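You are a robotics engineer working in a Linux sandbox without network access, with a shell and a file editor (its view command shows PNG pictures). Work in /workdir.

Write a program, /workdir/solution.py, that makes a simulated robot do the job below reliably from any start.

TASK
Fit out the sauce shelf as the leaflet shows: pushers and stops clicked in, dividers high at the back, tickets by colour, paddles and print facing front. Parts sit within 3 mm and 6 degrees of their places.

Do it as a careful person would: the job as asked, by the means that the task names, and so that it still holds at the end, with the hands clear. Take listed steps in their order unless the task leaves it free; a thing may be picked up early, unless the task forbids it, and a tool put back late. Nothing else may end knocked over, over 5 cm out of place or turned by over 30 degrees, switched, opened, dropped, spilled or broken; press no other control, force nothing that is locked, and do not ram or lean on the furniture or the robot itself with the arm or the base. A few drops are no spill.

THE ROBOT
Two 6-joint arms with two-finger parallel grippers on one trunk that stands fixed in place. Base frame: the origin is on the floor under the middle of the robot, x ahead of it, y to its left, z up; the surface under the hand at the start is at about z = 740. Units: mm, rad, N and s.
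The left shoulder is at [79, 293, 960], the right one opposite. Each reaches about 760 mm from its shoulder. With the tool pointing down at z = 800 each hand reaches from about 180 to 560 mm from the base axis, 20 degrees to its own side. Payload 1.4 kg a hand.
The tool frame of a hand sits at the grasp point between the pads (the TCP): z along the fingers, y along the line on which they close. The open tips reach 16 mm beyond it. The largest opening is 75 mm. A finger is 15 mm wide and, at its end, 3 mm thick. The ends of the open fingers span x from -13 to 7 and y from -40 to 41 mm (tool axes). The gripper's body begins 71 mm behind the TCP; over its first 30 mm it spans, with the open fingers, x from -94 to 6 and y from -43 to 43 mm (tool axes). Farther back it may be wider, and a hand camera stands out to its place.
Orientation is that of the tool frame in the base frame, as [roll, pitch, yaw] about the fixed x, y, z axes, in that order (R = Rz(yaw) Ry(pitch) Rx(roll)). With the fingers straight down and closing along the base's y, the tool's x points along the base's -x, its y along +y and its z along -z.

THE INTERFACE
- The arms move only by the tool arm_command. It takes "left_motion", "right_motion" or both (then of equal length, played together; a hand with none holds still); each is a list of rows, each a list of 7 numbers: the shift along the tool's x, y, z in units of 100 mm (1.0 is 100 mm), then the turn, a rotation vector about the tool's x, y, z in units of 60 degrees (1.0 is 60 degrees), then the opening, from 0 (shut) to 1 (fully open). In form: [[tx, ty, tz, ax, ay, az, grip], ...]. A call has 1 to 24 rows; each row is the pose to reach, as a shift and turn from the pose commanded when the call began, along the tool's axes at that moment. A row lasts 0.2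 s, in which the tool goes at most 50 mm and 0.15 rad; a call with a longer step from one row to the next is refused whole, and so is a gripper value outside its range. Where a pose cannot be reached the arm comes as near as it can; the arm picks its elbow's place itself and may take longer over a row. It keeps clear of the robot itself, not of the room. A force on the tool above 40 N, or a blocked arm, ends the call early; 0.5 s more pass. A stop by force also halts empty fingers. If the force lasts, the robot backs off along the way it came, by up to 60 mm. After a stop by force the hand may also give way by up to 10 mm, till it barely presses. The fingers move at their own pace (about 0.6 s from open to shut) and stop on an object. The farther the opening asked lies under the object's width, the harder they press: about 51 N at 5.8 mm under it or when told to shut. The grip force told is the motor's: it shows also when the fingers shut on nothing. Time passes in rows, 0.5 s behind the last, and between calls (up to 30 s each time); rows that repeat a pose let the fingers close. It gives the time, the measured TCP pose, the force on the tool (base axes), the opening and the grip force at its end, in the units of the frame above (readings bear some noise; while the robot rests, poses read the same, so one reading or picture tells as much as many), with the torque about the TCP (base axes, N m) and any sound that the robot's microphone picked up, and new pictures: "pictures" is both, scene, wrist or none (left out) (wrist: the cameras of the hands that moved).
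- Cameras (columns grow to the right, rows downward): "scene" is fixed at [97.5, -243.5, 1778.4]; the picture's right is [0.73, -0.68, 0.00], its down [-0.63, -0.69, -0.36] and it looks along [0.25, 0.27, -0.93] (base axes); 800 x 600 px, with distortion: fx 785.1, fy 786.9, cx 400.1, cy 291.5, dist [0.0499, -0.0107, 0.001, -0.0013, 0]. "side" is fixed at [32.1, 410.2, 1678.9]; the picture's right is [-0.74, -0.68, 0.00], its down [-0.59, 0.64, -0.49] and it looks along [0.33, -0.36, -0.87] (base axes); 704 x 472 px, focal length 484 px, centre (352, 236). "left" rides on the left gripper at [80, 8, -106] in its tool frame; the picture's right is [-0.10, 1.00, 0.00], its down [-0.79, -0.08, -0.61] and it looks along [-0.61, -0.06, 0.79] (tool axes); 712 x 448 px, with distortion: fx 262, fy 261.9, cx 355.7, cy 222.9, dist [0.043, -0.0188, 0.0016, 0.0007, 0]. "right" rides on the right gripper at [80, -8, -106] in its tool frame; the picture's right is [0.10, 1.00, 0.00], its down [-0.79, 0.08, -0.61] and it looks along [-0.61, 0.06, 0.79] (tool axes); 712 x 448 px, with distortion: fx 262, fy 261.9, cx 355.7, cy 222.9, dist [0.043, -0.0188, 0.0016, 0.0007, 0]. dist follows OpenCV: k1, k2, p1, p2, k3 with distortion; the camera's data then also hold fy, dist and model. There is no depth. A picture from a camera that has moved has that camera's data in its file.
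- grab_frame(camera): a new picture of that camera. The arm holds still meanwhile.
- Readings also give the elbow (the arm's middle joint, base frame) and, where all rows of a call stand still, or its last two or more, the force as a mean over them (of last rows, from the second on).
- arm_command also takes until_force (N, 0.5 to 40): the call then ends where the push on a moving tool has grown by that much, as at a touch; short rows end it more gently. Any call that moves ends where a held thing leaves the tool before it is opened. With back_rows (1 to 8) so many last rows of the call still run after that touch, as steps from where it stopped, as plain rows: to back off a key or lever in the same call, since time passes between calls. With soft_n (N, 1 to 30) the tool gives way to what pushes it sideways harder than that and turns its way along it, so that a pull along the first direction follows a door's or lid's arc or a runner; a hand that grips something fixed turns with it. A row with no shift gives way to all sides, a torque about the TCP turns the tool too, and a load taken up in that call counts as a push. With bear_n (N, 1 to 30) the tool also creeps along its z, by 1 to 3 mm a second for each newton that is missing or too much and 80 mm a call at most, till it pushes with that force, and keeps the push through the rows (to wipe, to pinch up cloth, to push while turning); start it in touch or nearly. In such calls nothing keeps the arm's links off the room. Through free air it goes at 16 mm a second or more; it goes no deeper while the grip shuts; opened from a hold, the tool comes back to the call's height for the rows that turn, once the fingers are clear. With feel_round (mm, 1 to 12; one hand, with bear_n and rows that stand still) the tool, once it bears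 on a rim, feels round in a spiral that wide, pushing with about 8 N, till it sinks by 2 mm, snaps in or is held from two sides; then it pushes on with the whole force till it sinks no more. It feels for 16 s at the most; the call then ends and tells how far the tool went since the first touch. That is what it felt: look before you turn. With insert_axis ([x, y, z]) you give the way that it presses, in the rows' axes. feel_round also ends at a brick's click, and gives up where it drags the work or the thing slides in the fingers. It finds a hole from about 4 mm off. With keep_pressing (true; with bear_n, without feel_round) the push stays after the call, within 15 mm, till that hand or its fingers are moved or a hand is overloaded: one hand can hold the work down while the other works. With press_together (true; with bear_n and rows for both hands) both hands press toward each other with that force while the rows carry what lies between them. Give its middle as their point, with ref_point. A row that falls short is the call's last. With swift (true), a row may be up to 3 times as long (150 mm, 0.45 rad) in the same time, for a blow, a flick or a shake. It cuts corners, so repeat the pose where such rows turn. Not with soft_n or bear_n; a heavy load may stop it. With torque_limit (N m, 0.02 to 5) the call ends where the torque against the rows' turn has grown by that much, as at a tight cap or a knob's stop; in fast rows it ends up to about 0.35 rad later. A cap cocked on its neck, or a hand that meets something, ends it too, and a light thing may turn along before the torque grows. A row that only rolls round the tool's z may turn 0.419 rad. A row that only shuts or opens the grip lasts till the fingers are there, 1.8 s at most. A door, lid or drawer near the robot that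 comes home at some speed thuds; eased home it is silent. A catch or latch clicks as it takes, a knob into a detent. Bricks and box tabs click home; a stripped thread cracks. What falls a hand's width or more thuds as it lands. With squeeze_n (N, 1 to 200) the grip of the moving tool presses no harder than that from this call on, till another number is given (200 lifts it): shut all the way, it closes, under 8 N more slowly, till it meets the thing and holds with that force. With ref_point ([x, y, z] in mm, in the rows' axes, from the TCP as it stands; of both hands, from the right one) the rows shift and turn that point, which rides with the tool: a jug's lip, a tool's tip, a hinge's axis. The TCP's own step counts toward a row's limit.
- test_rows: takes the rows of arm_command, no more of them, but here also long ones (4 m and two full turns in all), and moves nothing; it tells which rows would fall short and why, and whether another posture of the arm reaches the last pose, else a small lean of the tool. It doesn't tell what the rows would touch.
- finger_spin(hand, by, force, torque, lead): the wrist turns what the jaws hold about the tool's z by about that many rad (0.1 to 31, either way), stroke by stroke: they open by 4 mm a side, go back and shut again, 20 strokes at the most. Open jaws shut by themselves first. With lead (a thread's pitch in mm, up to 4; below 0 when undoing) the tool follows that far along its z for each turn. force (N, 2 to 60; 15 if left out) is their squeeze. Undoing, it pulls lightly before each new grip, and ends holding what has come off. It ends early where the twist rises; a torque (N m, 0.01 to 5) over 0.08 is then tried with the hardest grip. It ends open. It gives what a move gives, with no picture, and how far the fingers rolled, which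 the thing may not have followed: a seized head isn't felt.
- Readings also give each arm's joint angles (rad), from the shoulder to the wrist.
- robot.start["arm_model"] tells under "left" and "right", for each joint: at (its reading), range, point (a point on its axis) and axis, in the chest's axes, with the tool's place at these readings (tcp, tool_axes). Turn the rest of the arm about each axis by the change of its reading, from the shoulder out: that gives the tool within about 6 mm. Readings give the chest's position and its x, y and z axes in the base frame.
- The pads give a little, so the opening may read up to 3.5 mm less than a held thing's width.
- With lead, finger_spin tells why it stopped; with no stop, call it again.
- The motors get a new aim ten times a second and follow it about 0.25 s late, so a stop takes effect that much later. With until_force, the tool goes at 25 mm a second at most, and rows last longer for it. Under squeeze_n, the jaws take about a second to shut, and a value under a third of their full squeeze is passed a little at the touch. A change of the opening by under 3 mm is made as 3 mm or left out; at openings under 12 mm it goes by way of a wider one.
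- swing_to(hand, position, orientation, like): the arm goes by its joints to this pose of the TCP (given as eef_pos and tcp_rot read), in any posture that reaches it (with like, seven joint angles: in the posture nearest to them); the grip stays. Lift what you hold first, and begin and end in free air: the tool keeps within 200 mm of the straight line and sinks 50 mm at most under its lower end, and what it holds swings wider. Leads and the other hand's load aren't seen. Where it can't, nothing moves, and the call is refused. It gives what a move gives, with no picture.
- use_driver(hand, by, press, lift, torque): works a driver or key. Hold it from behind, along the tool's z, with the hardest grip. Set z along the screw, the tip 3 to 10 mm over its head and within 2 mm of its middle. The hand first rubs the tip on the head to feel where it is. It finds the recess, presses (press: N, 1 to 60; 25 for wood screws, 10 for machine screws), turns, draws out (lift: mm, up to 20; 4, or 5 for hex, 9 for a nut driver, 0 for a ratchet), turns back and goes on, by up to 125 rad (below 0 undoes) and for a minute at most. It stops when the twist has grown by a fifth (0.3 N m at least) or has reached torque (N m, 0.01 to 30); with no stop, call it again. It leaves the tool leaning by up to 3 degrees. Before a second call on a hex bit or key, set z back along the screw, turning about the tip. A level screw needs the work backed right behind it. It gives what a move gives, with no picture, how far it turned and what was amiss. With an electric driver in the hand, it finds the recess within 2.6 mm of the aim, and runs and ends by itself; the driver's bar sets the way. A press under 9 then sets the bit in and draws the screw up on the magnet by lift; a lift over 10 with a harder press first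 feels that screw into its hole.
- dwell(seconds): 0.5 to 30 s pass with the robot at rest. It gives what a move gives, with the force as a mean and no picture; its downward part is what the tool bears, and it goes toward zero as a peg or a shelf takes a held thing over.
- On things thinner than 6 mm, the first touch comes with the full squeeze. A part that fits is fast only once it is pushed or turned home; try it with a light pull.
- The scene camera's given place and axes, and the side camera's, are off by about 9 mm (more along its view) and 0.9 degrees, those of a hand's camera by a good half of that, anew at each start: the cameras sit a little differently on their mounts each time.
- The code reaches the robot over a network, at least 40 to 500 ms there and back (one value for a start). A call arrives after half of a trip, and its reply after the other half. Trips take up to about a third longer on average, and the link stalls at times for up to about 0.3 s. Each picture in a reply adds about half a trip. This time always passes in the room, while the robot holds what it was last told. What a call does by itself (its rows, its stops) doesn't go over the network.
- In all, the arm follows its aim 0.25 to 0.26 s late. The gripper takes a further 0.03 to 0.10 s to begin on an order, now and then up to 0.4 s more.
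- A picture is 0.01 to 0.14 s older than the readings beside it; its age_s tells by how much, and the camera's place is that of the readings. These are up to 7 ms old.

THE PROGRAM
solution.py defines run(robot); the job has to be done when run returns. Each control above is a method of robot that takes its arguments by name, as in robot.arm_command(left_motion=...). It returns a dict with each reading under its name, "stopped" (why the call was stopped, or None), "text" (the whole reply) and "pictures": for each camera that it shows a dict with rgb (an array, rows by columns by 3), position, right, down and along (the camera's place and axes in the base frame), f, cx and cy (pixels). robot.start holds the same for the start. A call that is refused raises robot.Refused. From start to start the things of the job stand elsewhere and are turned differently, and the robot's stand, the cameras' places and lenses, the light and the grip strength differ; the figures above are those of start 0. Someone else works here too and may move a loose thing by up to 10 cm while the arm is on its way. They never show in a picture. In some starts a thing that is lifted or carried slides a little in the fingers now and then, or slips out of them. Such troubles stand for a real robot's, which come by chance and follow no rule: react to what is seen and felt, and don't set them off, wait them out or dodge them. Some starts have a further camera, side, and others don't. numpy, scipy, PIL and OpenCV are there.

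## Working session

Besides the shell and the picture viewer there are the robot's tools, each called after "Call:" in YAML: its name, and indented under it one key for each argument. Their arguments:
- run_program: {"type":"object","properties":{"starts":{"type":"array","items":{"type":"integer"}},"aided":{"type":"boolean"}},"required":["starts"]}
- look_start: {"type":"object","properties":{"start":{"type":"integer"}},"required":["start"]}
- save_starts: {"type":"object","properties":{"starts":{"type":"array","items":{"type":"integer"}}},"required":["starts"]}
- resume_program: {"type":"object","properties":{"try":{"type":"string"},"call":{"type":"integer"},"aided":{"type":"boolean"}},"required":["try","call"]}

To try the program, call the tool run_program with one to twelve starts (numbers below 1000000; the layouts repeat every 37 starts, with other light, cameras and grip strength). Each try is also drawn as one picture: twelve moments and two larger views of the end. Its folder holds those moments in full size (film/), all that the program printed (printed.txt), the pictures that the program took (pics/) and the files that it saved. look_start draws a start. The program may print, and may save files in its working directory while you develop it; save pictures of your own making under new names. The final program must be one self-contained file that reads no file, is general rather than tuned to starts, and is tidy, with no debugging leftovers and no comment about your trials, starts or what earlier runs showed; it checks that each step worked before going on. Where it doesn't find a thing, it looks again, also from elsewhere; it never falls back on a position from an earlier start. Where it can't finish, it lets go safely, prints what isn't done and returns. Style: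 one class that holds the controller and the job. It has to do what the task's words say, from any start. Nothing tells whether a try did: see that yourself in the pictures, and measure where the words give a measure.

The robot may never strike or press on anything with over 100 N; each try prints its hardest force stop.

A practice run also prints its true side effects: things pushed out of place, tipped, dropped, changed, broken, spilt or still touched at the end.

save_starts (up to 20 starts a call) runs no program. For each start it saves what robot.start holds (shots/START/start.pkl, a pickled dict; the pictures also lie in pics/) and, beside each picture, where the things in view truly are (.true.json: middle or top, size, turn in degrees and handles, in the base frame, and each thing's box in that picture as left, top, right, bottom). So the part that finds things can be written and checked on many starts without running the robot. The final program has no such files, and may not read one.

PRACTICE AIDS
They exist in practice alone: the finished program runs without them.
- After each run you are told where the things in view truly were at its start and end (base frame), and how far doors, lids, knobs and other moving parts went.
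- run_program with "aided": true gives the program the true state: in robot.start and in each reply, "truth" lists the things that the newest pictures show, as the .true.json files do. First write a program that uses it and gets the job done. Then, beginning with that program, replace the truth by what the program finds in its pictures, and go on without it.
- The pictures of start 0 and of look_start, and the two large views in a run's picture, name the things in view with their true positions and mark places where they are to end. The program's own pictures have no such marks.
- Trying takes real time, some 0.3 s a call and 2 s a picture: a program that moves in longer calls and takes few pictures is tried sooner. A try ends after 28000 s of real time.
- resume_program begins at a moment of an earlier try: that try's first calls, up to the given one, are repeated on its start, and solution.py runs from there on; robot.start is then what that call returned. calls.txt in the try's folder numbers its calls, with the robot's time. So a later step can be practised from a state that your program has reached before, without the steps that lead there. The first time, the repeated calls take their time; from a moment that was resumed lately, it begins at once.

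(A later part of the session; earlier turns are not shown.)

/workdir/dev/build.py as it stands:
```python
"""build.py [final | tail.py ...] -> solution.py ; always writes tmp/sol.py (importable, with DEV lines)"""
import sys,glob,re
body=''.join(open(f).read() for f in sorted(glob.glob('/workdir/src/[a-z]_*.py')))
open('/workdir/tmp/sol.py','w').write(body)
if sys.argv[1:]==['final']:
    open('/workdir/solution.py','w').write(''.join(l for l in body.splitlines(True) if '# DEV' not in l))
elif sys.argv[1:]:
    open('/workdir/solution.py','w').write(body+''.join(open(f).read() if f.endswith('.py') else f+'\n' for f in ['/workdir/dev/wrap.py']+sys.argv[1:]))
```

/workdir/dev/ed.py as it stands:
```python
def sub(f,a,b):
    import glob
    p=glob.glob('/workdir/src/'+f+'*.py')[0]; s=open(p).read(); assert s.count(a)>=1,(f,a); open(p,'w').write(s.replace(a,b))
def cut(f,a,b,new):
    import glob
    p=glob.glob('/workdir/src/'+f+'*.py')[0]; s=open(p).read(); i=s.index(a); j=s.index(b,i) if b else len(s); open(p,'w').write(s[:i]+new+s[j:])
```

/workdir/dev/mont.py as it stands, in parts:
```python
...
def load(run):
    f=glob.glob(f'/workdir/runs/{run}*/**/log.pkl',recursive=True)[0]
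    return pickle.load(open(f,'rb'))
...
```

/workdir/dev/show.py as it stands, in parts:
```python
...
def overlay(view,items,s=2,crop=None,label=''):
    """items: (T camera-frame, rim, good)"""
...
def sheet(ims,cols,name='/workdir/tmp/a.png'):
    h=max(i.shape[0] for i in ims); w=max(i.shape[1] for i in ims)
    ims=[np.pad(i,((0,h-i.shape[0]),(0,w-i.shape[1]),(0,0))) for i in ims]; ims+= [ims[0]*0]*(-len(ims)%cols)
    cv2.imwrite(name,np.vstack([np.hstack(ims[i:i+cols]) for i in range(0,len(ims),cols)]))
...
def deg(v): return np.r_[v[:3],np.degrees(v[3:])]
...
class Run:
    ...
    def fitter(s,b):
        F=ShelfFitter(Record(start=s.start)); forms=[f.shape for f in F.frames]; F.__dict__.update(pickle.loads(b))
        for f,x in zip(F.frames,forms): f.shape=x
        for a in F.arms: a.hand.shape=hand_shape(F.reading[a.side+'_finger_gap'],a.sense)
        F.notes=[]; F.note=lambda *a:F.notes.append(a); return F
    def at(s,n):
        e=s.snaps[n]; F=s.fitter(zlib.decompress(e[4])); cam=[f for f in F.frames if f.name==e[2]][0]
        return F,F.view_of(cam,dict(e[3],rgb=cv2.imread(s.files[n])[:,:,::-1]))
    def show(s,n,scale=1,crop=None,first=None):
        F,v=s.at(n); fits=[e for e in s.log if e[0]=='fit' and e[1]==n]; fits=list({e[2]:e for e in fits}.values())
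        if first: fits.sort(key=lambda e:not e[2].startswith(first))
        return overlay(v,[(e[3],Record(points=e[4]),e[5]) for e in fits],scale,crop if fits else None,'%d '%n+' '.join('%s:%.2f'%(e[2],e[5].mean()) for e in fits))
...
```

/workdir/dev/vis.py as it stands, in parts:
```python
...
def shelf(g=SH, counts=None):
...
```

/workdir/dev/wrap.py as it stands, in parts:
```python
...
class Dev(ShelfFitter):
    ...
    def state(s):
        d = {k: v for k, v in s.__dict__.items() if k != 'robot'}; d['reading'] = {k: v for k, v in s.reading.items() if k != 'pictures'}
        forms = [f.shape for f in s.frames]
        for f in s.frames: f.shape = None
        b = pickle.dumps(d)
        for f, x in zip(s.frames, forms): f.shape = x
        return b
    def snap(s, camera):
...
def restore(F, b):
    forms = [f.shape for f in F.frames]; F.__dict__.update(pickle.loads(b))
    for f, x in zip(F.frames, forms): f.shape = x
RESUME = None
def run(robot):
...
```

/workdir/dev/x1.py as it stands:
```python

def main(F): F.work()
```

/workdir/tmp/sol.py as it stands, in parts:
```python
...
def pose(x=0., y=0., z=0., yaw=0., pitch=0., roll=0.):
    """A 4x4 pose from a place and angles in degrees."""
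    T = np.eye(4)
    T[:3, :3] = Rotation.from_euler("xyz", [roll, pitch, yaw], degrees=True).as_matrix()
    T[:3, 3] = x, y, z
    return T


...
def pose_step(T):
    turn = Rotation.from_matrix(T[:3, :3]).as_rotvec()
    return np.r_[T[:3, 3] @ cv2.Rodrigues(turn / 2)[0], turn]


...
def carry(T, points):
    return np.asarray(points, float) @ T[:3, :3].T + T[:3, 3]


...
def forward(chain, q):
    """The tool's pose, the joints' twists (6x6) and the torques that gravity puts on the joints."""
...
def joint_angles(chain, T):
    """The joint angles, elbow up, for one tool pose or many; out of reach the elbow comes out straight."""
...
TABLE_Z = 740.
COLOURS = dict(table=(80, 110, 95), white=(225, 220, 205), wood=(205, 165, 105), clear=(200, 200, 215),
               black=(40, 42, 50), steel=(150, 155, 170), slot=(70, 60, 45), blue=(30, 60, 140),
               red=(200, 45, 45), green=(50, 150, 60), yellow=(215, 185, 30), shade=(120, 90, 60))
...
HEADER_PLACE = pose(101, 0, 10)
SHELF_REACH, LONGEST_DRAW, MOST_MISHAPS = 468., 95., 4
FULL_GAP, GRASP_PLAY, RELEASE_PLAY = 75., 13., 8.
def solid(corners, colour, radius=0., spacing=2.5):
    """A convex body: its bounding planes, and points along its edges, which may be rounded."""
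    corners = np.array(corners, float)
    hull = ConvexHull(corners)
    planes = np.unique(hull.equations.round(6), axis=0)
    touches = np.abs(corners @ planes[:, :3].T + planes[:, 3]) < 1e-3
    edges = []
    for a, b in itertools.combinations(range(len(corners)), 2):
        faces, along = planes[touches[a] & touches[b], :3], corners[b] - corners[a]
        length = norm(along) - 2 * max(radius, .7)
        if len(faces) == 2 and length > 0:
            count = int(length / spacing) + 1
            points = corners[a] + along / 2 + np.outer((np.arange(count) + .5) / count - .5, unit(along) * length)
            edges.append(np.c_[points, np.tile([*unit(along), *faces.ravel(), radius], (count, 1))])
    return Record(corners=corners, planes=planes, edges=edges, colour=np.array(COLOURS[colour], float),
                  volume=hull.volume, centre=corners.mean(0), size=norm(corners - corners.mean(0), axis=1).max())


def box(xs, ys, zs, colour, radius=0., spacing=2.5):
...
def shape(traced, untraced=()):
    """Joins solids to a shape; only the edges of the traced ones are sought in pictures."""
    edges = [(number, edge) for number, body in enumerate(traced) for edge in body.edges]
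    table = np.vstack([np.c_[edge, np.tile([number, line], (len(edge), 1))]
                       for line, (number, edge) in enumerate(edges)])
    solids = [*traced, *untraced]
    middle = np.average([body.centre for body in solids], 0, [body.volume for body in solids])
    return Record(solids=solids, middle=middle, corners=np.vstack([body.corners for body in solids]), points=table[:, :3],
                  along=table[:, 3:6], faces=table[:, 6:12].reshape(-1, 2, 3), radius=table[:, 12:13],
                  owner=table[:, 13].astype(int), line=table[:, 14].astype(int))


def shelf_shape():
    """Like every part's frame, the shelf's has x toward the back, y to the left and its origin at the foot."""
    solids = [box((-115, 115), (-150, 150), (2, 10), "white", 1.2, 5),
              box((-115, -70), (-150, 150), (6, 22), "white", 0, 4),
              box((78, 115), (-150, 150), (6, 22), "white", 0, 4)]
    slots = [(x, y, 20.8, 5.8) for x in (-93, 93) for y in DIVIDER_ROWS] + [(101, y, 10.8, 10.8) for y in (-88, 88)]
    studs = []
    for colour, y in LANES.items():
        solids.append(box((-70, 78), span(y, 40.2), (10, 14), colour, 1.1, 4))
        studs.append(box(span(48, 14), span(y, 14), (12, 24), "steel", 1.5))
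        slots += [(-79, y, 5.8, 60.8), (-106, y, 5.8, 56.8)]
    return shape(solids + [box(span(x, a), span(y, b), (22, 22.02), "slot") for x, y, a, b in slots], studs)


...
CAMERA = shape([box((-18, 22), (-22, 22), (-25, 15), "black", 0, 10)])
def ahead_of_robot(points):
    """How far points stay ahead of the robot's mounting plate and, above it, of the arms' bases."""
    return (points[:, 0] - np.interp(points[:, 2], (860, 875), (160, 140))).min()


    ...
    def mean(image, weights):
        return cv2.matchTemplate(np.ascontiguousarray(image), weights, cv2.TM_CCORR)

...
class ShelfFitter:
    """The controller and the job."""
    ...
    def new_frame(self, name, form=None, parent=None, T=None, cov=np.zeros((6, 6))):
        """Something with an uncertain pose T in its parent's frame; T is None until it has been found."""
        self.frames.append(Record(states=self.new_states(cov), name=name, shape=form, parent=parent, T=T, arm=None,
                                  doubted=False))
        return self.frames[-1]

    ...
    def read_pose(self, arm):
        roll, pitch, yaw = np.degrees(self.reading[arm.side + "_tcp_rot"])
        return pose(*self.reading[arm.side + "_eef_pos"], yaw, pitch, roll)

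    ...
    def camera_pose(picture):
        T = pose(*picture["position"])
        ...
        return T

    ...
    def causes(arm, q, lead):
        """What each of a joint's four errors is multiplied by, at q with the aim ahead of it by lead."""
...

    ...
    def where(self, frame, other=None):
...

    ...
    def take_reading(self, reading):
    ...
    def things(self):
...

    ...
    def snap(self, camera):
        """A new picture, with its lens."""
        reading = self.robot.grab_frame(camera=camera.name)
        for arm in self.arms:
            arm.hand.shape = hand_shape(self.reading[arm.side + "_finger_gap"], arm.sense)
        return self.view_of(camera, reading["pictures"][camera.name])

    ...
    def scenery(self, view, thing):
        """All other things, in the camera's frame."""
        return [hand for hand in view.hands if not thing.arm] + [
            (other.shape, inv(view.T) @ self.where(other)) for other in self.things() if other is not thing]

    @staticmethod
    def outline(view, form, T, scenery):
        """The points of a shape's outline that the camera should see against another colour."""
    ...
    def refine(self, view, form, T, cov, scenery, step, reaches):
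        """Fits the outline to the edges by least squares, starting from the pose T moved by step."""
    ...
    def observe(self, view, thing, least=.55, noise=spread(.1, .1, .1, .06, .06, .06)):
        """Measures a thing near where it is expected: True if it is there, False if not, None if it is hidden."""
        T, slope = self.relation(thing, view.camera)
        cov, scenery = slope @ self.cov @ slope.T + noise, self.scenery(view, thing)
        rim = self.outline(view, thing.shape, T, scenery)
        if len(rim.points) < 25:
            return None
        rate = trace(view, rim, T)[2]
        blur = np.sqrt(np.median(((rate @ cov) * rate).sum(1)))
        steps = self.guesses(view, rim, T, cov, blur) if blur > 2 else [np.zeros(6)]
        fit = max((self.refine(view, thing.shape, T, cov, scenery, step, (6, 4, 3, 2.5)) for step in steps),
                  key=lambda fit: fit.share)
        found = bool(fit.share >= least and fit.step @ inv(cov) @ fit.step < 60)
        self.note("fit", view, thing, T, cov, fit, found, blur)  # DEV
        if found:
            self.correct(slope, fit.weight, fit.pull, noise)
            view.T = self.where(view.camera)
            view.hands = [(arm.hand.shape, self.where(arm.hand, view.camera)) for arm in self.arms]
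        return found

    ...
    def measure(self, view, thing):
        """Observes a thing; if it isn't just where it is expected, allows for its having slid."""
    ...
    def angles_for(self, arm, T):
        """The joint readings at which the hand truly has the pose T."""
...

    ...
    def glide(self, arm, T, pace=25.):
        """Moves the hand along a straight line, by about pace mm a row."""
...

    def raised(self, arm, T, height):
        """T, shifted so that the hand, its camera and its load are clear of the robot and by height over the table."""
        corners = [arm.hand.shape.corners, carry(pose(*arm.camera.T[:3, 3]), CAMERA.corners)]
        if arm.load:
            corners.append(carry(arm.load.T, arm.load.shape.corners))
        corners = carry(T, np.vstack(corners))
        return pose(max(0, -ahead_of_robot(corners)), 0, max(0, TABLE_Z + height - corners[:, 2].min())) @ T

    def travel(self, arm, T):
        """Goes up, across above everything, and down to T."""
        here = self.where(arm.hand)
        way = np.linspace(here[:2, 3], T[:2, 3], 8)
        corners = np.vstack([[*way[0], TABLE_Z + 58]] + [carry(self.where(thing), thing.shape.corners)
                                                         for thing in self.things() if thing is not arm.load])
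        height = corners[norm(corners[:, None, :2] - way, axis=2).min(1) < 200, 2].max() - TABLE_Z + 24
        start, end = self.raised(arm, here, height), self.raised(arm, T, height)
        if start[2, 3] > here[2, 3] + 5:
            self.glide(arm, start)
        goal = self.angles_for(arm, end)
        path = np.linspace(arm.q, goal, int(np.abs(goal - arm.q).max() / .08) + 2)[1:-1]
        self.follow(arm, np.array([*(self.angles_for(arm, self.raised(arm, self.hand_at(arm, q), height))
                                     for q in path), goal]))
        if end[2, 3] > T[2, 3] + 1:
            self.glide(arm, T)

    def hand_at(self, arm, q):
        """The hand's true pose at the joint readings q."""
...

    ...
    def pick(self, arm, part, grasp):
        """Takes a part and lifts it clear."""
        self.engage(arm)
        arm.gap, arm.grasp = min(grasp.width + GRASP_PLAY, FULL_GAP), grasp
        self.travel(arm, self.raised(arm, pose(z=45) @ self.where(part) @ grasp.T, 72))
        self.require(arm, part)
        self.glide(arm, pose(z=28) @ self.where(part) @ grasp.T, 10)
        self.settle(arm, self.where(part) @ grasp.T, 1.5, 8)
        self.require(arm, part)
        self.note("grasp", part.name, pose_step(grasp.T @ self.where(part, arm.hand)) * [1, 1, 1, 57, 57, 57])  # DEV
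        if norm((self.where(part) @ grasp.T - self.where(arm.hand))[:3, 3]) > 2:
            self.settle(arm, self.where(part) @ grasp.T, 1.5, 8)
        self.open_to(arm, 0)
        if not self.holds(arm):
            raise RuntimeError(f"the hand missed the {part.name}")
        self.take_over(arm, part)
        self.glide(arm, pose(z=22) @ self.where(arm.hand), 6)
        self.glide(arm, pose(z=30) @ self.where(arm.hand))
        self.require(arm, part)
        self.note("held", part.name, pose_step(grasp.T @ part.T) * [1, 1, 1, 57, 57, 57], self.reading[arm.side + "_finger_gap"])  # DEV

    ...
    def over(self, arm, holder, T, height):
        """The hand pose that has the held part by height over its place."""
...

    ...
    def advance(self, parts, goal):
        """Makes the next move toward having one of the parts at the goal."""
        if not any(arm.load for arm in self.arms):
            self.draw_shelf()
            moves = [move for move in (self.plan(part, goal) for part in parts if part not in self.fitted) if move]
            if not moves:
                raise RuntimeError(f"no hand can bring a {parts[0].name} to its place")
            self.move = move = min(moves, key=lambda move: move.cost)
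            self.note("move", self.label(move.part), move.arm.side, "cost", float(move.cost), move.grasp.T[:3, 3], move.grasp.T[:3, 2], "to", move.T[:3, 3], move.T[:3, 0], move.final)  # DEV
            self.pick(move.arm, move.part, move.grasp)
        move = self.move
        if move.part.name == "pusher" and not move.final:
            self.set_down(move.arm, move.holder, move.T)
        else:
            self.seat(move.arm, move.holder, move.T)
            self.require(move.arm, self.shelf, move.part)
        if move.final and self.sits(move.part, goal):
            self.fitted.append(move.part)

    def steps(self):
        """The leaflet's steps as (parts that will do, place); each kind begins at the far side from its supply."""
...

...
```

View /workdir/tmp/a.png

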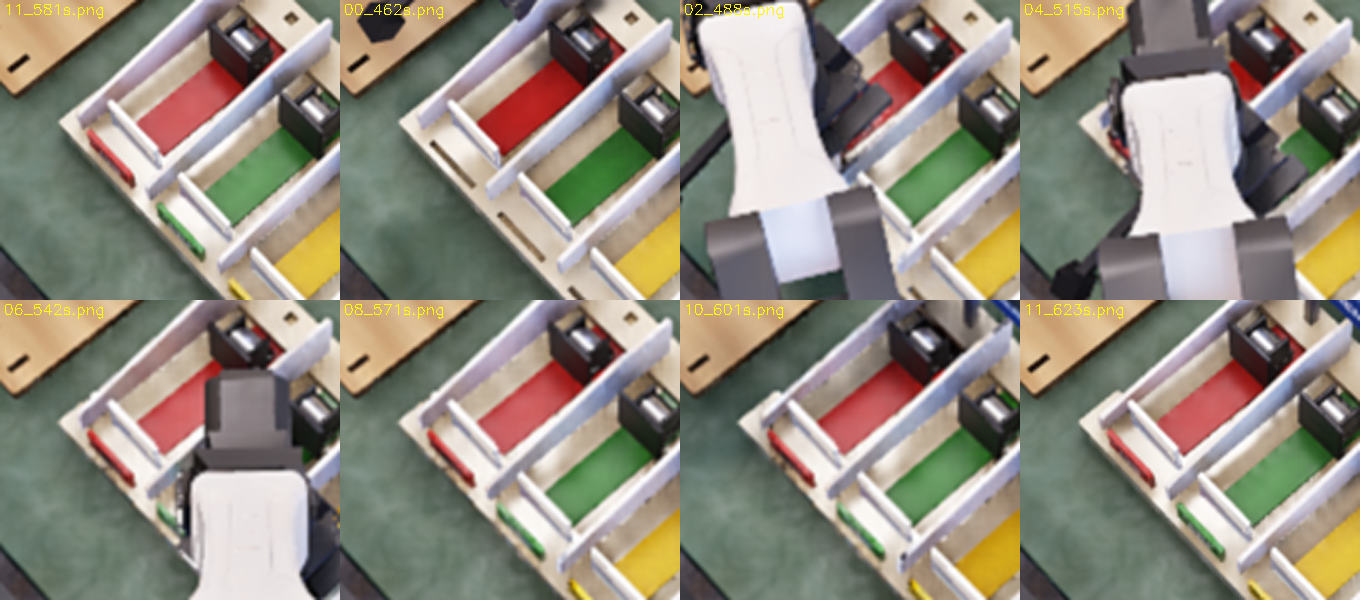

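```bash
cd /workdir && export OMP_NUM_THREADS=1 && tail -36 runs/024_start0/calls.txt | head -12 | cut -c1-200; cat > tmp/v1.py <<'E'
import sys; sys.path[:0]=['/workdir/dev']
from show import *
R=Run('024'); F,v=R.at(413); arm=F.left
def play(arm,aims):
    print('play')
    for a in aims:
        q=a-arm.bias
        H=F.hand_at(arm,q); P=inv(F.shelf.T)@H@arm.load.T
        print(' ',np.degrees(q),carry(P,[(0,-88,0),(0,88,0)]).ravel(),carry(inv(F.shelf.T)@H,arm.camera.T[:3,3]))
    arm.q=aims[-1]-arm.bias; arm.aim=aims[-1]
F.play=play
F.read_pose=lambda arm: forward(arm.chain,arm.q)[0]
F.travel(arm,F.over(arm,F.shelf,HEADER_PLACE,26))
print(np.degrees(arm.chain.low),np.degrees(arm.chain.high))
E
python tmp/v1.py
```

```text
410 573.2 s arm_command
411 574.6 s arm_command
412 575.6 s arm_command
413 575.6 s grab_frame
414 577.0 s arm_command
415 581.2 s arm_command
416 582.2 s arm_command
417 582.2 s grab_frame
418 584.0 s arm_command
419 584.9 s arm_command
420 585.9 s arm_command
421 587.9 s arm_command
play
  [26.53 10.18 92.22 54.55 10.4  23.7 ] [ 77.67 391.45  78.63 -98.26 392.36  73.98] [-126.82  400.24  246.89]
  [26.51  9.37 88.92 58.67 10.34 23.54] [ 77.22 391.59  97.01 -98.72 392.04  92.42] [-127.24  399.87  265.34]
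  [26.48  8.83 85.33 62.79 10.33 23.51] [ 76.89 391.43 115.42 -99.05 391.88 110.84] [-127.57  399.71  283.75]
play
  [23.31 12.82 80.39 65.25 11.33 26.04] [ 95.04 366.72 113.76 -79.99 385.13 111.95] [-104.71  396.88  285.22]
  [20.27 16.   75.91 67.34 11.99 28.28] [111.34 343.47 114.86 -61.22 378.06 114.22] [-83.62 391.81 287.66]
  [17.23 19.18 71.43 69.43 12.65 30.52] [126.05 318.76 115.25 -42.57 369.2  115.68] [-62.56 384.74 289.27]
  [14.2  22.37 66.95 71.52 13.3  32.76] [139.   292.68 114.96 -24.21 358.54 116.34] [-41.74 375.67 290.04]
  [11.16 25.55 62.47 73.61 13.96 35.  ] [150.04 265.39 113.98  -6.36 346.08 116.2 ] [-21.37 364.59 290.  ]
  [ 8.13 28.73 57.99 75.7  14.62 37.24] [159.05 237.02 112.34  10.8  331.83 115.28] [ -1.67 351.54 289.15]
  [ 5.09 31.92 53.51 77.79 15.28 39.48] [165.9  207.75 110.04  27.06 315.85 113.58] [ 17.16 336.56 287.5 ]
  [ 2.06 35.1  49.03 79.88 15.94 41.72] [170.49 177.75 107.12  42.23 298.2  111.12] [ 34.9  319.73 285.07]
  [-0.98 38.28 44.55 81.97 16.6  43.96] [172.72 147.21 103.59  56.12 278.97 107.92] [ 51.38 301.15 281.88]
  [-4.01 41.52 39.77 84.31 17.26 46.2 ] [172.52 116.34 100.43  68.55 258.27 104.96] [ 66.39 280.93 278.9 ]
  [-7.05 45.04 33.63 87.73 17.92 48.44] [169.86  85.34 100.39  79.38 236.23 104.99] [ 79.79 259.21 278.9 ]
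  [-10.08  48.87  26.75  91.57  18.58  50.68] [164.67  54.45 100.36  88.41 213.   104.88] [ 91.38 236.15 278.74]
  [-13.11  53.37  18.4   96.21  19.24  52.93] [156.93  23.87 100.33  95.5  188.74 104.63] [101.01 211.91 278.43]
  [-16.14  60.98   8.71  98.66  19.9   55.18] [157.32  -9.1   79.93 111.19 160.72  83.22] [118.02 184.11 256.94]
  [-19.17  63.67   9.17  98.32  20.56  57.42] [135.86 -35.75  53.85 105.51 137.52  59.64] [120.53 158.77 233.12]
  [-22.19  63.98   9.17  98.32  21.22  59.68] [118.67 -63.24  51.84 104.14 112.1   56.15] [120.19 133.28 229.55]
  [-25.26  62.15   9.17  98.32  21.88  61.88] [104.8  -92.65  69.5  106.21  83.34  69.6 ] [117.57 107.18 243.02]
play
  [-25.09  54.98  25.81  87.77  21.34  61.39] [106.03 -88.41  57.28 105.26  87.59  57.46] [113.34 111.47 231.06]
  [-25.16  52.06  35.05  81.02  21.18  61.22] [103.59 -86.9   40.55 102.46  89.09  40.63] [109.33 113.09 214.27]
[-172.99  -87.97    5.73  -74.24  -88.01 -117.99] [148.01 118.03 161.22 101.76  87.99 118.01]
```

```bash
cd /workdir && export OMP_NUM_THREADS=1 && cat > tmp/v2.py <<'E'
import sys; sys.path[:0]=['/workdir/dev']
from show import *
for run in sys.argv[1:]:
    R=Run(run); F0=ShelfFitter(Record(start=R.start))
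    mount={a.side:a.camera.T for a in F0.arms}
    out=[]
    for n,e in R.snaps.items():
        if e[2] in mount:
            F=R.fitter(zlib.decompress(e[4])); arm=getattr(F,e[2])
            d=pose_step(inv(F.read_pose(arm)@mount[e[2]])@F.camera_pose(e[3]))
            out.append('%d:%.1f/%.2f'%(n,norm(d[:3]),np.degrees(norm(d[3:]))))
    print(run,' '.join(out)); print(e[3])
E
python tmp/v2.py 022 023 024
```

```text
022 302:0.1/0.05 305:0.5/0.12 309:0.2/0.05 313:0.4/0.10 322:0.8/0.10
{'position': array([312.6, 197.6, 927.5]), 'right': array([ 0.07,  1.  , -0.  ]), 'down': array([ 0.6 , -0.04,  0.8 ]), 'along': array([ 0.79, -0.06, -0.6 ]), 'f': 262.0, 'cx': 355.7, 'cy': 222.9, 'fy': 261.9, 'dist': array([ 0.04, -0.02,  0.  ,  0.  ,  0.  ]), 'model': 'radial', 'age_s': 0.021}
023 327:0.5/0.07 330:0.2/0.10 334:0.8/0.15 338:0.7/0.08 348:0.8/0.03 352:0.6/0.11 355:0.5/0.10 359:0.3/0.04 363:0.4/0.05 372:0.3/0.03 376:0.9/0.09 379:0.5/0.10 383:0.7/0.12 387:0.5/0.08 397:0.3/0.08
{'position': array([198.2, -41. , 911.5]), 'right': array([-0.09,  1.  ,  0.  ]), 'down': array([0.65, 0.05, 0.76]), 'along': array([ 0.75,  0.07, -0.65]), 'f': 262.0, 'cx': 355.7, 'cy': 222.9, 'fy': 261.9, 'dist': array([ 0.04, -0.02,  0.  ,  0.  ,  0.  ]), 'model': 'radial', 'age_s': 0.03}
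024 376:0.2/0.05 379:0.8/0.08 383:0.3/0.07 387:0.5/0.02 399:0.3/0.08 404:0.2/0.12 407:0.5/0.09 413:0.3/0.09 417:0.8/0.19 430:0.3/0.08 442:0.3/0.11
{'position': array([517.5, 180.4, 963. ]), 'right': array([ 1.  , -0.07,  0.05]), 'down': array([-0.07, -0.45,  0.89]), 'along': array([-0.04, -0.89, -0.45]), 'f': 262.0, 'cx': 355.7, 'cy': 222.9, 'fy': 261.9, 'dist': array([ 0.04, -0.02,  0.  ,  0.  ,  0.  ]), 'model': 'radial', 'age_s': 0.03}
```

```bash
cd /workdir && export OMP_NUM_THREADS=1 && cat > dev/prior.py <<'E'
"""prior.py RUN CALL.. : outlines of all things as expected before the look"""
from show import *
R=Run(sys.argv[1]); ims=[]
for n in sys.argv[2:]:
    n=min(R.snaps,key=lambda k:abs(k-int(n))); F,v=R.at(n); items=[]
    for t in F.things():
        T=F.where(t,v.camera); items.append((T,F.outline(v,t.shape,T,F.scenery(v,t)),None))
    ims.append(overlay(v,items,2 if len(sys.argv)<4 else 1,None,str(n)))
    if v.camera.name in('left','right'): print(n,F.reading[v.camera.name+'_contact_force'],F.reading[v.camera.name+'_ft_torque'],R.snaps[n][3]['age_s'])
sheet(ims,min(2,len(ims)))
E
python dev/prior.py 024 417
```

```text
417 [12.1, -4.5, 1.3] [0.01, 0.06, -0.06] 0.029
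```

View /workdir/tmp/a.png

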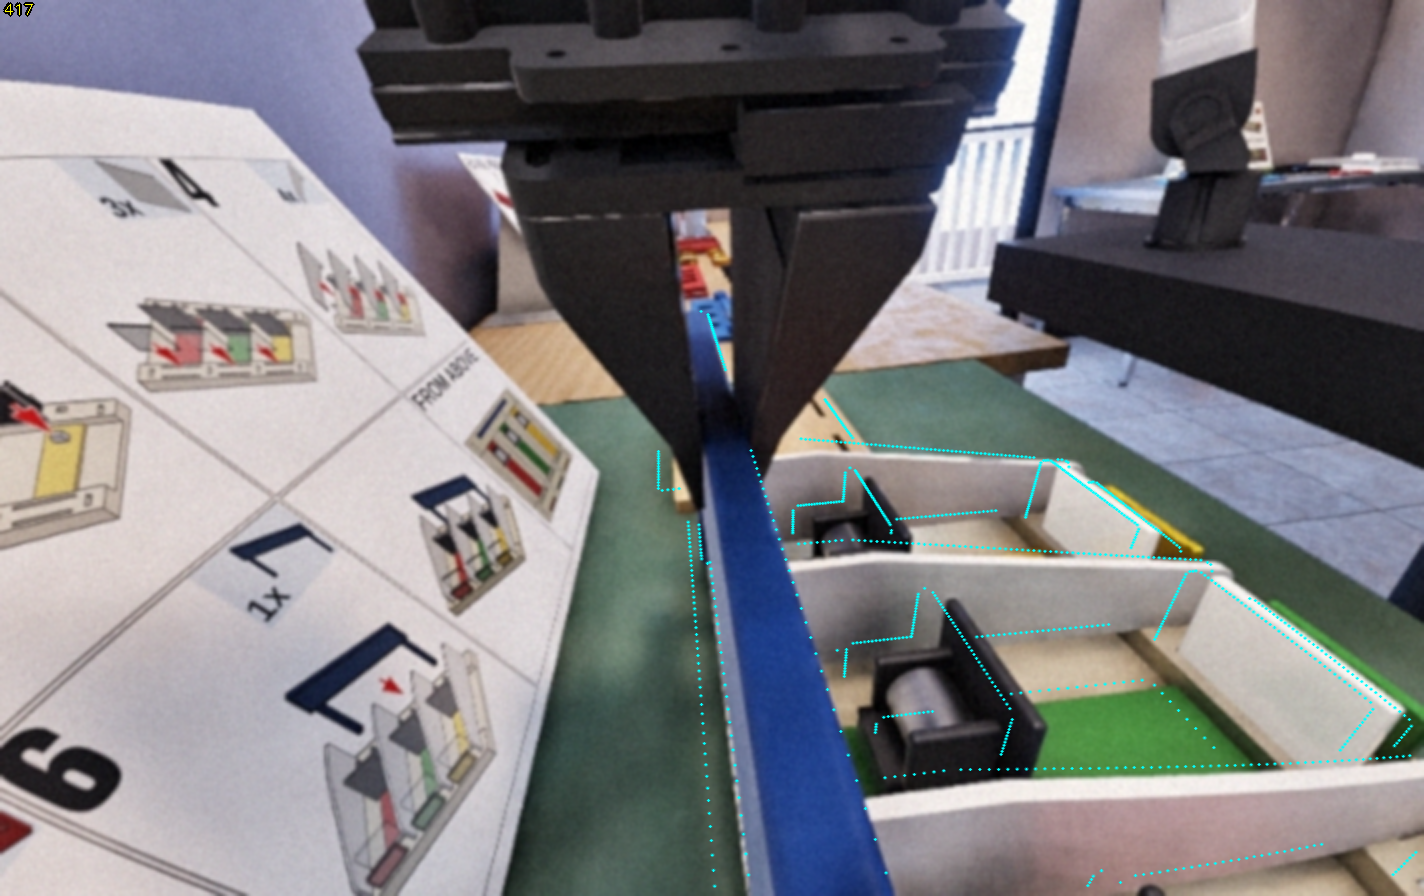

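```bash
cd /workdir && export OMP_NUM_THREADS=1 && cat > tmp/v3.py <<'E'
import sys; sys.path[:0]=['/workdir/dev']
from show import *
R=Run('024');F0=ShelfFitter(Record(start=R.start))
for n in (413,417,430,442):
    F,v=R.at(n); arm=F.left
    lead=arm.aim-arm.bias-arm.q
    q2=joint_angles(arm.chain,F.camera_pose(R.snaps[n][3])@inv(F0.left.camera.T))
    print(n,'q',np.degrees(arm.q),'lead',lead*1000,'bias',arm.bias*1000,'dq',(q2-arm.q)*1000)
    print(F.causes(arm,arm.q,lead)[1:3].ravel(), (F.causes(arm,arm.q,lead)*arm.errors).sum(0)*1000, F.reading['left_joint angles'])
print(arm.errors*1000); print(np.sqrt(np.diag(F.cov)[arm.states]).reshape(4,6)*1000)
print(F.right.errors*1000)
E
python tmp/v3.py
```

```text
413 q [26.66 12.05 95.65 50.11 10.43 23.73] lead [  0.08 -12.12 -10.47   8.51  -1.96  -2.1 ] bias [ 3.15 -4.4  -0.21 -2.56  0.76  0.82] dq [-0.96  1.6  -1.75  1.41 -0.95 -0.98]
[-0.01  7.84  6.    0.37 -0.02  0.02 -0.02  1.    1.    1.   -0.35  0.36] [-0.26 10.98 13.88 12.08 -8.06 26.02] [-0.464, 0.211, 0.0, 1.909, 0.635, 1.389, -0.414]
417 q [-24.79  51.97  35.37  80.63  22.46  61.88] lead [ -3.17 -13.11  21.53 -12.96  -5.81  -5.34] bias [-0.64 -9.05  3.62 -6.16  0.18 -1.45] dq [-0.32 -0.78  4.01 -6.87 -0.67 -1.12]
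[ 0.25 12.67  3.47  0.38 -0.03  0.05  0.7   1.    1.    1.   -0.58  0.87] [ 1.41 14.13 10.79 11.15 -8.29 26.88] [0.433, 0.906, 0.0, 0.857, 1.168, 1.178, -1.08]
430 q [-25.11  49.55  41.55  76.79  22.96  63.27] lead [ 3.38  3.93 -0.19 -2.86 -6.42  7.08] bias [-0.81 -8.86 10.86 -6.88 -0.34  0.98] dq [-0.61 -1.48  2.84 -3.06 -0.03 -1.3 ]
[-0.27 11.1   5.22  0.28 -0.03 -0.07 -0.75  1.    1.    1.   -0.53 -1.  ] [-2.5  13.45 12.97  9.37 -8.76 24.98] [0.438, 0.864, 0.0, 0.967, 1.1, 1.169, -1.105]
442 q [-24.53  51.91  33.6   82.59  22.98  62.06] lead [-0.98 11.74 -6.36 10.16 -1.27  1.8 ] bias [ 2.19 -4.    4.7  -4.76  0.07 -1.81] dq [-0.82  0.6  -1.36  0.57 -1.85  0.02]
[ 0.08 10.66  5.69  0.15 -0.09 -0.02  0.22  1.    1.    1.   -1.   -0.31] [-0.1  14.07 14.81  6.39 -9.36 26.81] [0.429, 0.908, 0.0, 0.824, 1.204, 1.171, -1.084]
[[-1.21  6.98  7.22  4.68 -7.63 26.38]
 [ 1.02  0.6   1.23  7.22 11.23 10.79]
 [ 2.24  0.52  0.52  0.72 -0.18  0.22]
 [ 0.53  0.23  0.1  -0.07 -0.96  0.69]]
[[12.07  2.93  2.59  3.04  1.23  1.68]
 [ 0.49  0.16  0.3   3.03  5.72  5.9 ]
 [ 0.36  1.    1.    1.23  0.58  0.65]
 [ 1.11  1.12  1.19  2.42  2.2   2.81]]
[[  8.45   8.42  -8.4  -14.83  41.63   1.88]
 [  0.8    0.56   0.61   7.69  11.79  10.86]
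 [  1.26   0.52   0.48   0.75   0.37  -0.09]
 [  0.     0.03   0.03  -0.    -0.    -0.  ]]
```

```bash
cd /workdir && export OMP_NUM_THREADS=1 && cat > tmp/v4.py <<'E'
import sys; sys.path[:0]=['/workdir/dev']
from show import *
R=Run('024');F0=ShelfFitter(Record(start=R.start))
F,v=R.at(417); arm=F.left
rest=np.arange(arm.states.stop-6,arm.states.stop)
F.cov[rest,rest]+=.02**2
for t in [F.pushers[0],F.pushers[1],F.pushers[2],*F.dividers,F.small_rack,F.shelf,*F.stops]:
    r=F.observe(v,t,.7)
    if r is not None: print(t.name,r,F.notes[-1][5].share,arm.errors[3]*1000,np.sqrt(F.cov[rest,rest])*1000)
print(deg(pose_step(inv(R.at(417)[1].T)@v.T)), (v.T-R.at(417)[1].T)[:3,3])
E
python tmp/v4.py
```

```text
pusher True 0.8839285714285714 [-10.84 -21.83 -19.88  -0.43 -31.02   6.49] [ 5.31  8.03 14.67 10.62 10.84  6.9 ]
pusher False 0.5922330097087378 [-10.84 -21.83 -19.88  -0.43 -31.02   6.49] [ 5.31  8.03 14.67 10.62 10.84  6.9 ]
divider True 0.9696969696969697 [-12.58 -17.34 -23.12   0.67 -30.89   9.21] [ 3.46  7.7  13.75  9.68  7.07  4.08]
divider True 0.7818181818181819 [ -9.52 -15.58 -22.18  -0.44 -23.56  12.35] [ 3.07  7.48 13.19  9.17  5.98  3.46]
divider False 0.3563218390804598 [ -9.52 -15.58 -22.18  -0.44 -23.56  12.35] [ 3.07  7.48 13.19  9.17  5.98  3.46]
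rack True 0.9545454545454546 [-10.85 -15.32 -24.51   0.86 -28.51   8.54] [ 1.85  7.36 13.04  9.05  3.36  2.19]
shelf False 0.4411764705882353 [-10.85 -15.32 -24.51   0.86 -28.51   8.54] [ 1.85  7.36 13.04  9.05  3.36  2.19]
stop True 1.0 [-10.64 -16.63 -20.48  -2.55 -27.28   8.13] [ 1.83  7.11 12.44  8.54  3.29  2.13]
stop True 0.9620253164556962 [-10.75 -17.53 -18.65  -3.95 -27.31   8.05] [ 1.78  6.96 12.15  8.31  3.22  2.1 ]
[ 5.26 14.27 -3.64  0.65  0.7   2.89] [ 3.71 -4.05 14.64]
```

```bash
cd /workdir && export OMP_NUM_THREADS=1 && python - <<'E'
import sys; sys.path.insert(0,'dev')
from ed import *
cut('e_','    def raised(self','    def travel(self','''    def raised(self, arm, T, height):
        """T, moved clear of the robot and by height over the table, and tipped forward if it is out of reach."""
        corners = [arm.hand.shape.corners, carry(pose(*arm.camera.T[:3, 3]), CAMERA.corners)]
        if arm.load:
            corners.append(carry(arm.load.T, arm.load.shape.corners))
        pivot = pose(*(T @ arm.load.T if arm.load else T)[:3, 3])
        for pitch in range(0, 46, 3):
            U = pivot @ pose(pitch=-pitch) @ inv(pivot) @ T
            points = carry(U, np.vstack(corners))
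            U = pose(max(0, -ahead_of_robot(points)), 0, max(0, TABLE_Z + height - points[:, 2].min())) @ U
            if norm((self.hand_at(arm, self.angles_for(arm, pose(4, 0, 4) @ U)) - pose(4, 0, 4) @ U)[:3, 3]) < 1:
                break
        return U

''')
sub('g_','self.glide(arm, pose(z=30) @ self.where(arm.hand))','self.glide(arm, self.raised(arm, pose(z=30) @ self.where(arm.hand), 0))')
sub('d_','''        """A new picture, with its lens."""
''','''        """A new picture, taken once the arms have come to rest."""
        self.take_reading(self.robot.dwell(seconds=.5))
''')
E
python dev/build.py; python tmp/v1.py
```

```text
play
  [26.53 10.18 92.22 54.55 10.4  23.7 ] [ 77.67 391.45  78.63 -98.26 392.36  73.98] [-126.82  400.24  246.89]
  [26.51  9.37 88.92 58.67 10.34 23.54] [ 77.22 391.59  97.01 -98.72 392.04  92.42] [-127.24  399.87  265.34]
  [26.48  8.83 85.33 62.79 10.33 23.51] [ 76.89 391.43 115.42 -99.05 391.88 110.84] [-127.57  399.71  283.75]
play
  [22.6  12.59 80.47 65.24 11.37 26.48] [ 96.58 361.11 115.03 -78.04 382.96 112.77] [-103.05  394.55  286.02]
  [18.86 15.55 76.07 67.33 12.07 29.16] [113.76 331.85 117.48 -57.31 373.18 115.97] [-80.32 386.61 289.36]
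  [15.12 18.5  71.67 69.41 12.77 31.85] [128.62 300.79 119.3  -36.73 361.06 118.46] [-57.69 376.14 291.98]
  [11.39 21.46 67.27 71.5  13.47 34.53] [140.96 268.11 120.5  -16.59 346.55 120.25] [-35.48 363.09 293.86]
  [ 7.65 24.41 62.87 73.59 14.16 37.21] [150.6  234.04 121.08   2.83 329.65 121.32] [-13.97 347.47 295.03]
  [ 3.91 27.37 58.47 75.67 14.86 39.89] [157.38 198.83 121.05  21.24 310.38 121.7 ] [  6.54 329.34 295.47]
  [ 0.17 30.33 54.08 77.76 15.56 42.58] [161.16 162.75 120.42  38.36 288.82 121.37] [ 25.74 308.76 295.2 ]
  [-3.57 33.28 49.68 79.85 16.26 45.26] [161.83 126.05 119.2   53.88 265.06 120.36] [ 43.35 285.86 294.22]
  [-7.31 36.24 45.28 81.93 16.96 47.94] [159.31  89.06 117.41  67.54 239.24 118.67] [ 59.1  260.78 292.56]
  [-11.05  39.19  40.88  84.02  17.66  50.63] [153.53  52.05 115.07  79.08 211.52 116.32] [ 72.72 233.71 290.21]
  [-14.79  42.15  36.48  86.11  18.36  53.31] [144.49  15.36 112.18  88.24 182.12 113.32] [ 83.97 204.86 287.21]
  [-18.52  45.11  32.08  88.19  19.06  55.99] [132.18 -20.71 108.79  94.81 151.27 109.7 ] [ 92.64 174.47 283.56]
  [-22.26  48.06  27.68  90.28  19.76  58.68] [116.64 -55.84 104.89  98.57 119.23 105.47] [ 98.53 142.81 279.3 ]
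  [-26.    51.02  23.28  92.34  20.46  61.36] [ 98.08 -89.79 100.56  99.52  86.2  100.66] [101.56 110.12 274.43]
play
  [-25.56  50.15  28.83  87.72  21.15  61.56] [100.4  -89.91  84.65 101.51  86.08  82.98] [104.34 111.73 256.5 ]
  [-25.31  52.43  32.45  84.13  21.51  61.7 ] [ 97.53 -87.5   48.66  98.39  88.5   48.99] [107.74 112.17 222.55]
  [-25.06  53.67  35.05  81.02  21.86  61.77] [ 98.03 -86.85  27.15  98.47  89.15  27.42] [110.12 112.89 200.84]
[-172.99  -87.97    5.73  -74.24  -88.01 -117.99] [148.01 118.03 161.22 101.76  87.99 118.01]
```

```bash
cd /workdir && export OMP_NUM_THREADS=1 && python - <<'E'
import sys; sys.path.insert(0,'dev')
from ed import *
sub('b_','''    return Record(corners=corners, planes=planes, edges=edges, colour=np.array(COLOURS[colour], float),
                  volume=hull.volume, centre=corners.mean(0), size=norm(corners - corners.mean(0), axis=1).max())
''','''    return Record(corners=corners, planes=planes, edges=edges, colour=np.array(COLOURS[colour], float),
                  volume=hull.volume, centre=corners.mean(0), size=norm(corners - corners.mean(0), axis=1).max(),
                  finish=(colour, radius, spacing))
''')
cut('b_','    return Record(solids=solids, middle','def shelf_shape','''    return Record(solids=solids, traced=traced, untraced=untraced, middle=middle,
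                  corners=np.vstack([body.corners for body in solids]), points=table[:, :3], along=table[:, 3:6],
                  faces=table[:, 6:12].reshape(-1, 2, 3), radius=table[:, 12:13], owner=table[:, 13].astype(int),
                  line=table[:, 14].astype(int))


def joined(form, addition, T):
    """A shape with another one added to it at the pose T."""
    traced, untraced = ([solid(carry(T, body.corners), *body.finish) for body in bodies]
                        for bodies in (addition.traced, addition.untraced))
    return shape([*form.traced, *traced], [*form.untraced, *untraced])


''')
sub('c_','''shape=form, parent=parent, T=T, arm=None,
                                  doubted=False))''','''shape=form, whole=None, parent=parent, T=T,
                                  arm=None, doubted=False))''')
sub('d_','''            (other.shape, inv(view.T) @ self.where(other)) for other in self.things() if other is not thing]''','''            (other.shape, inv(view.T) @ self.where(other)) for other in self.things()
            if other is not thing and not (thing.whole and other in self.fitted)]''')
sub('d_','''        rim = self.outline(view, thing.shape, T, scenery)
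        if len(rim.points) < 25:''','''        form = thing.whole or thing.shape
        rim = self.outline(view, form, T, scenery)
        if len(rim.points) < 25:''')
sub('d_','self.refine(view, thing.shape, T, cov, scenery, step, (6, 4, 3, 2.5))','self.refine(view, form, T, cov, scenery, step, (6, 4, 3, 2.5))')
sub('d_','''                  key=lambda fit: fit.share)
        found = bool(fit.share >= least and''','''                  key=lambda fit: fit.share * min(fit.count / len(rim.points), .5))
        found = bool(fit.share >= least and fit.count > len(rim.points) / 3 and''')
sub('h_','''            self.fitted.append(move.part)
''','''            self.fitted.append(move.part)
            self.shelf.whole = joined(self.shelf.whole or self.shelf.shape, move.part.shape, goal)
''')
sub('b_','468., 95., 4','468., 95., 6')
s=open('dev/wrap.py').read()
s=s.replace('''        for f in s.frames: f.shape = None
        b = pickle.dumps(d)
''','''        for f in s.frames: f.shape = None
        whole, s.shelf.whole = s.shelf.whole, None
        b = pickle.dumps(d); s.shelf.whole = whole
''').replace('''    for f, x in zip(F.frames, forms): f.shape = x
RESUME''','''    for f, x in zip(F.frames, forms): f.shape = x; f.whole = None
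    for p, (_, g) in zip(F.fitted, F.steps()): F.shelf.whole = joined(F.shelf.whole or F.shelf.shape, p.shape, g)
RESUME''')
open('dev/wrap.py','w').write(s)
s=open('dev/show.py').read()
s=s.replace('''        for f,x in zip(F.frames,forms): f.shape=x
''','''        for f,x in zip(F.frames,forms): f.shape=x; f.whole=None
        for p, (_, g) in zip(F.fitted, F.steps()): F.shelf.whole = joined(F.shelf.whole or F.shelf.shape, p.shape, g)
''')
open('dev/show.py','w').write(s)
E
grep -n "in self.fitted\|in self.holders\|not in things" src/*.py | cut -c1-160; python dev/build.py dev/x1.py; python - <<'E'
import sys; sys.path[:0]=['/workdir/dev']
from show import *
import time
R=Run('024')
for n in (417,442):
    F,v=R.at(n); t=time.time(); print(F.measure(v,F.shelf),time.time()-t)
    for a in F.notes: print(a[5].share,a[5].count,deg(a[5].step))
E
```

```text
src/d_vision.py:22:            if other is not thing and not (thing.whole and other in self.fitted)]
src/d_vision.py:198:            if holder not in things:
src/h_job.py:38:        if thing in self.holders and self.sight(thing):
src/h_job.py:46:            for other in self.holders + self.parts:
src/h_job.py:65:            for thing in self.holders:
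src/h_job.py:71:        for thing in self.holders:
src/h_job.py:132:            moves = [move for move in (self.plan(part, goal) for part in parts if part not in self.fitted) if move]
True 0.33596110343933105
0.24605678233438485 951 [-0.98  1.48  0.18  0.38 -0.62 -1.  ]
0.8594285714285714 875 [-10.53   2.56  -3.55   0.66   1.35   0.08]
True 0.09045195579528809
0.8407079646017699 1017 [ 0.21 -0.33 -0.21  0.01 -0.08  0.28]
```

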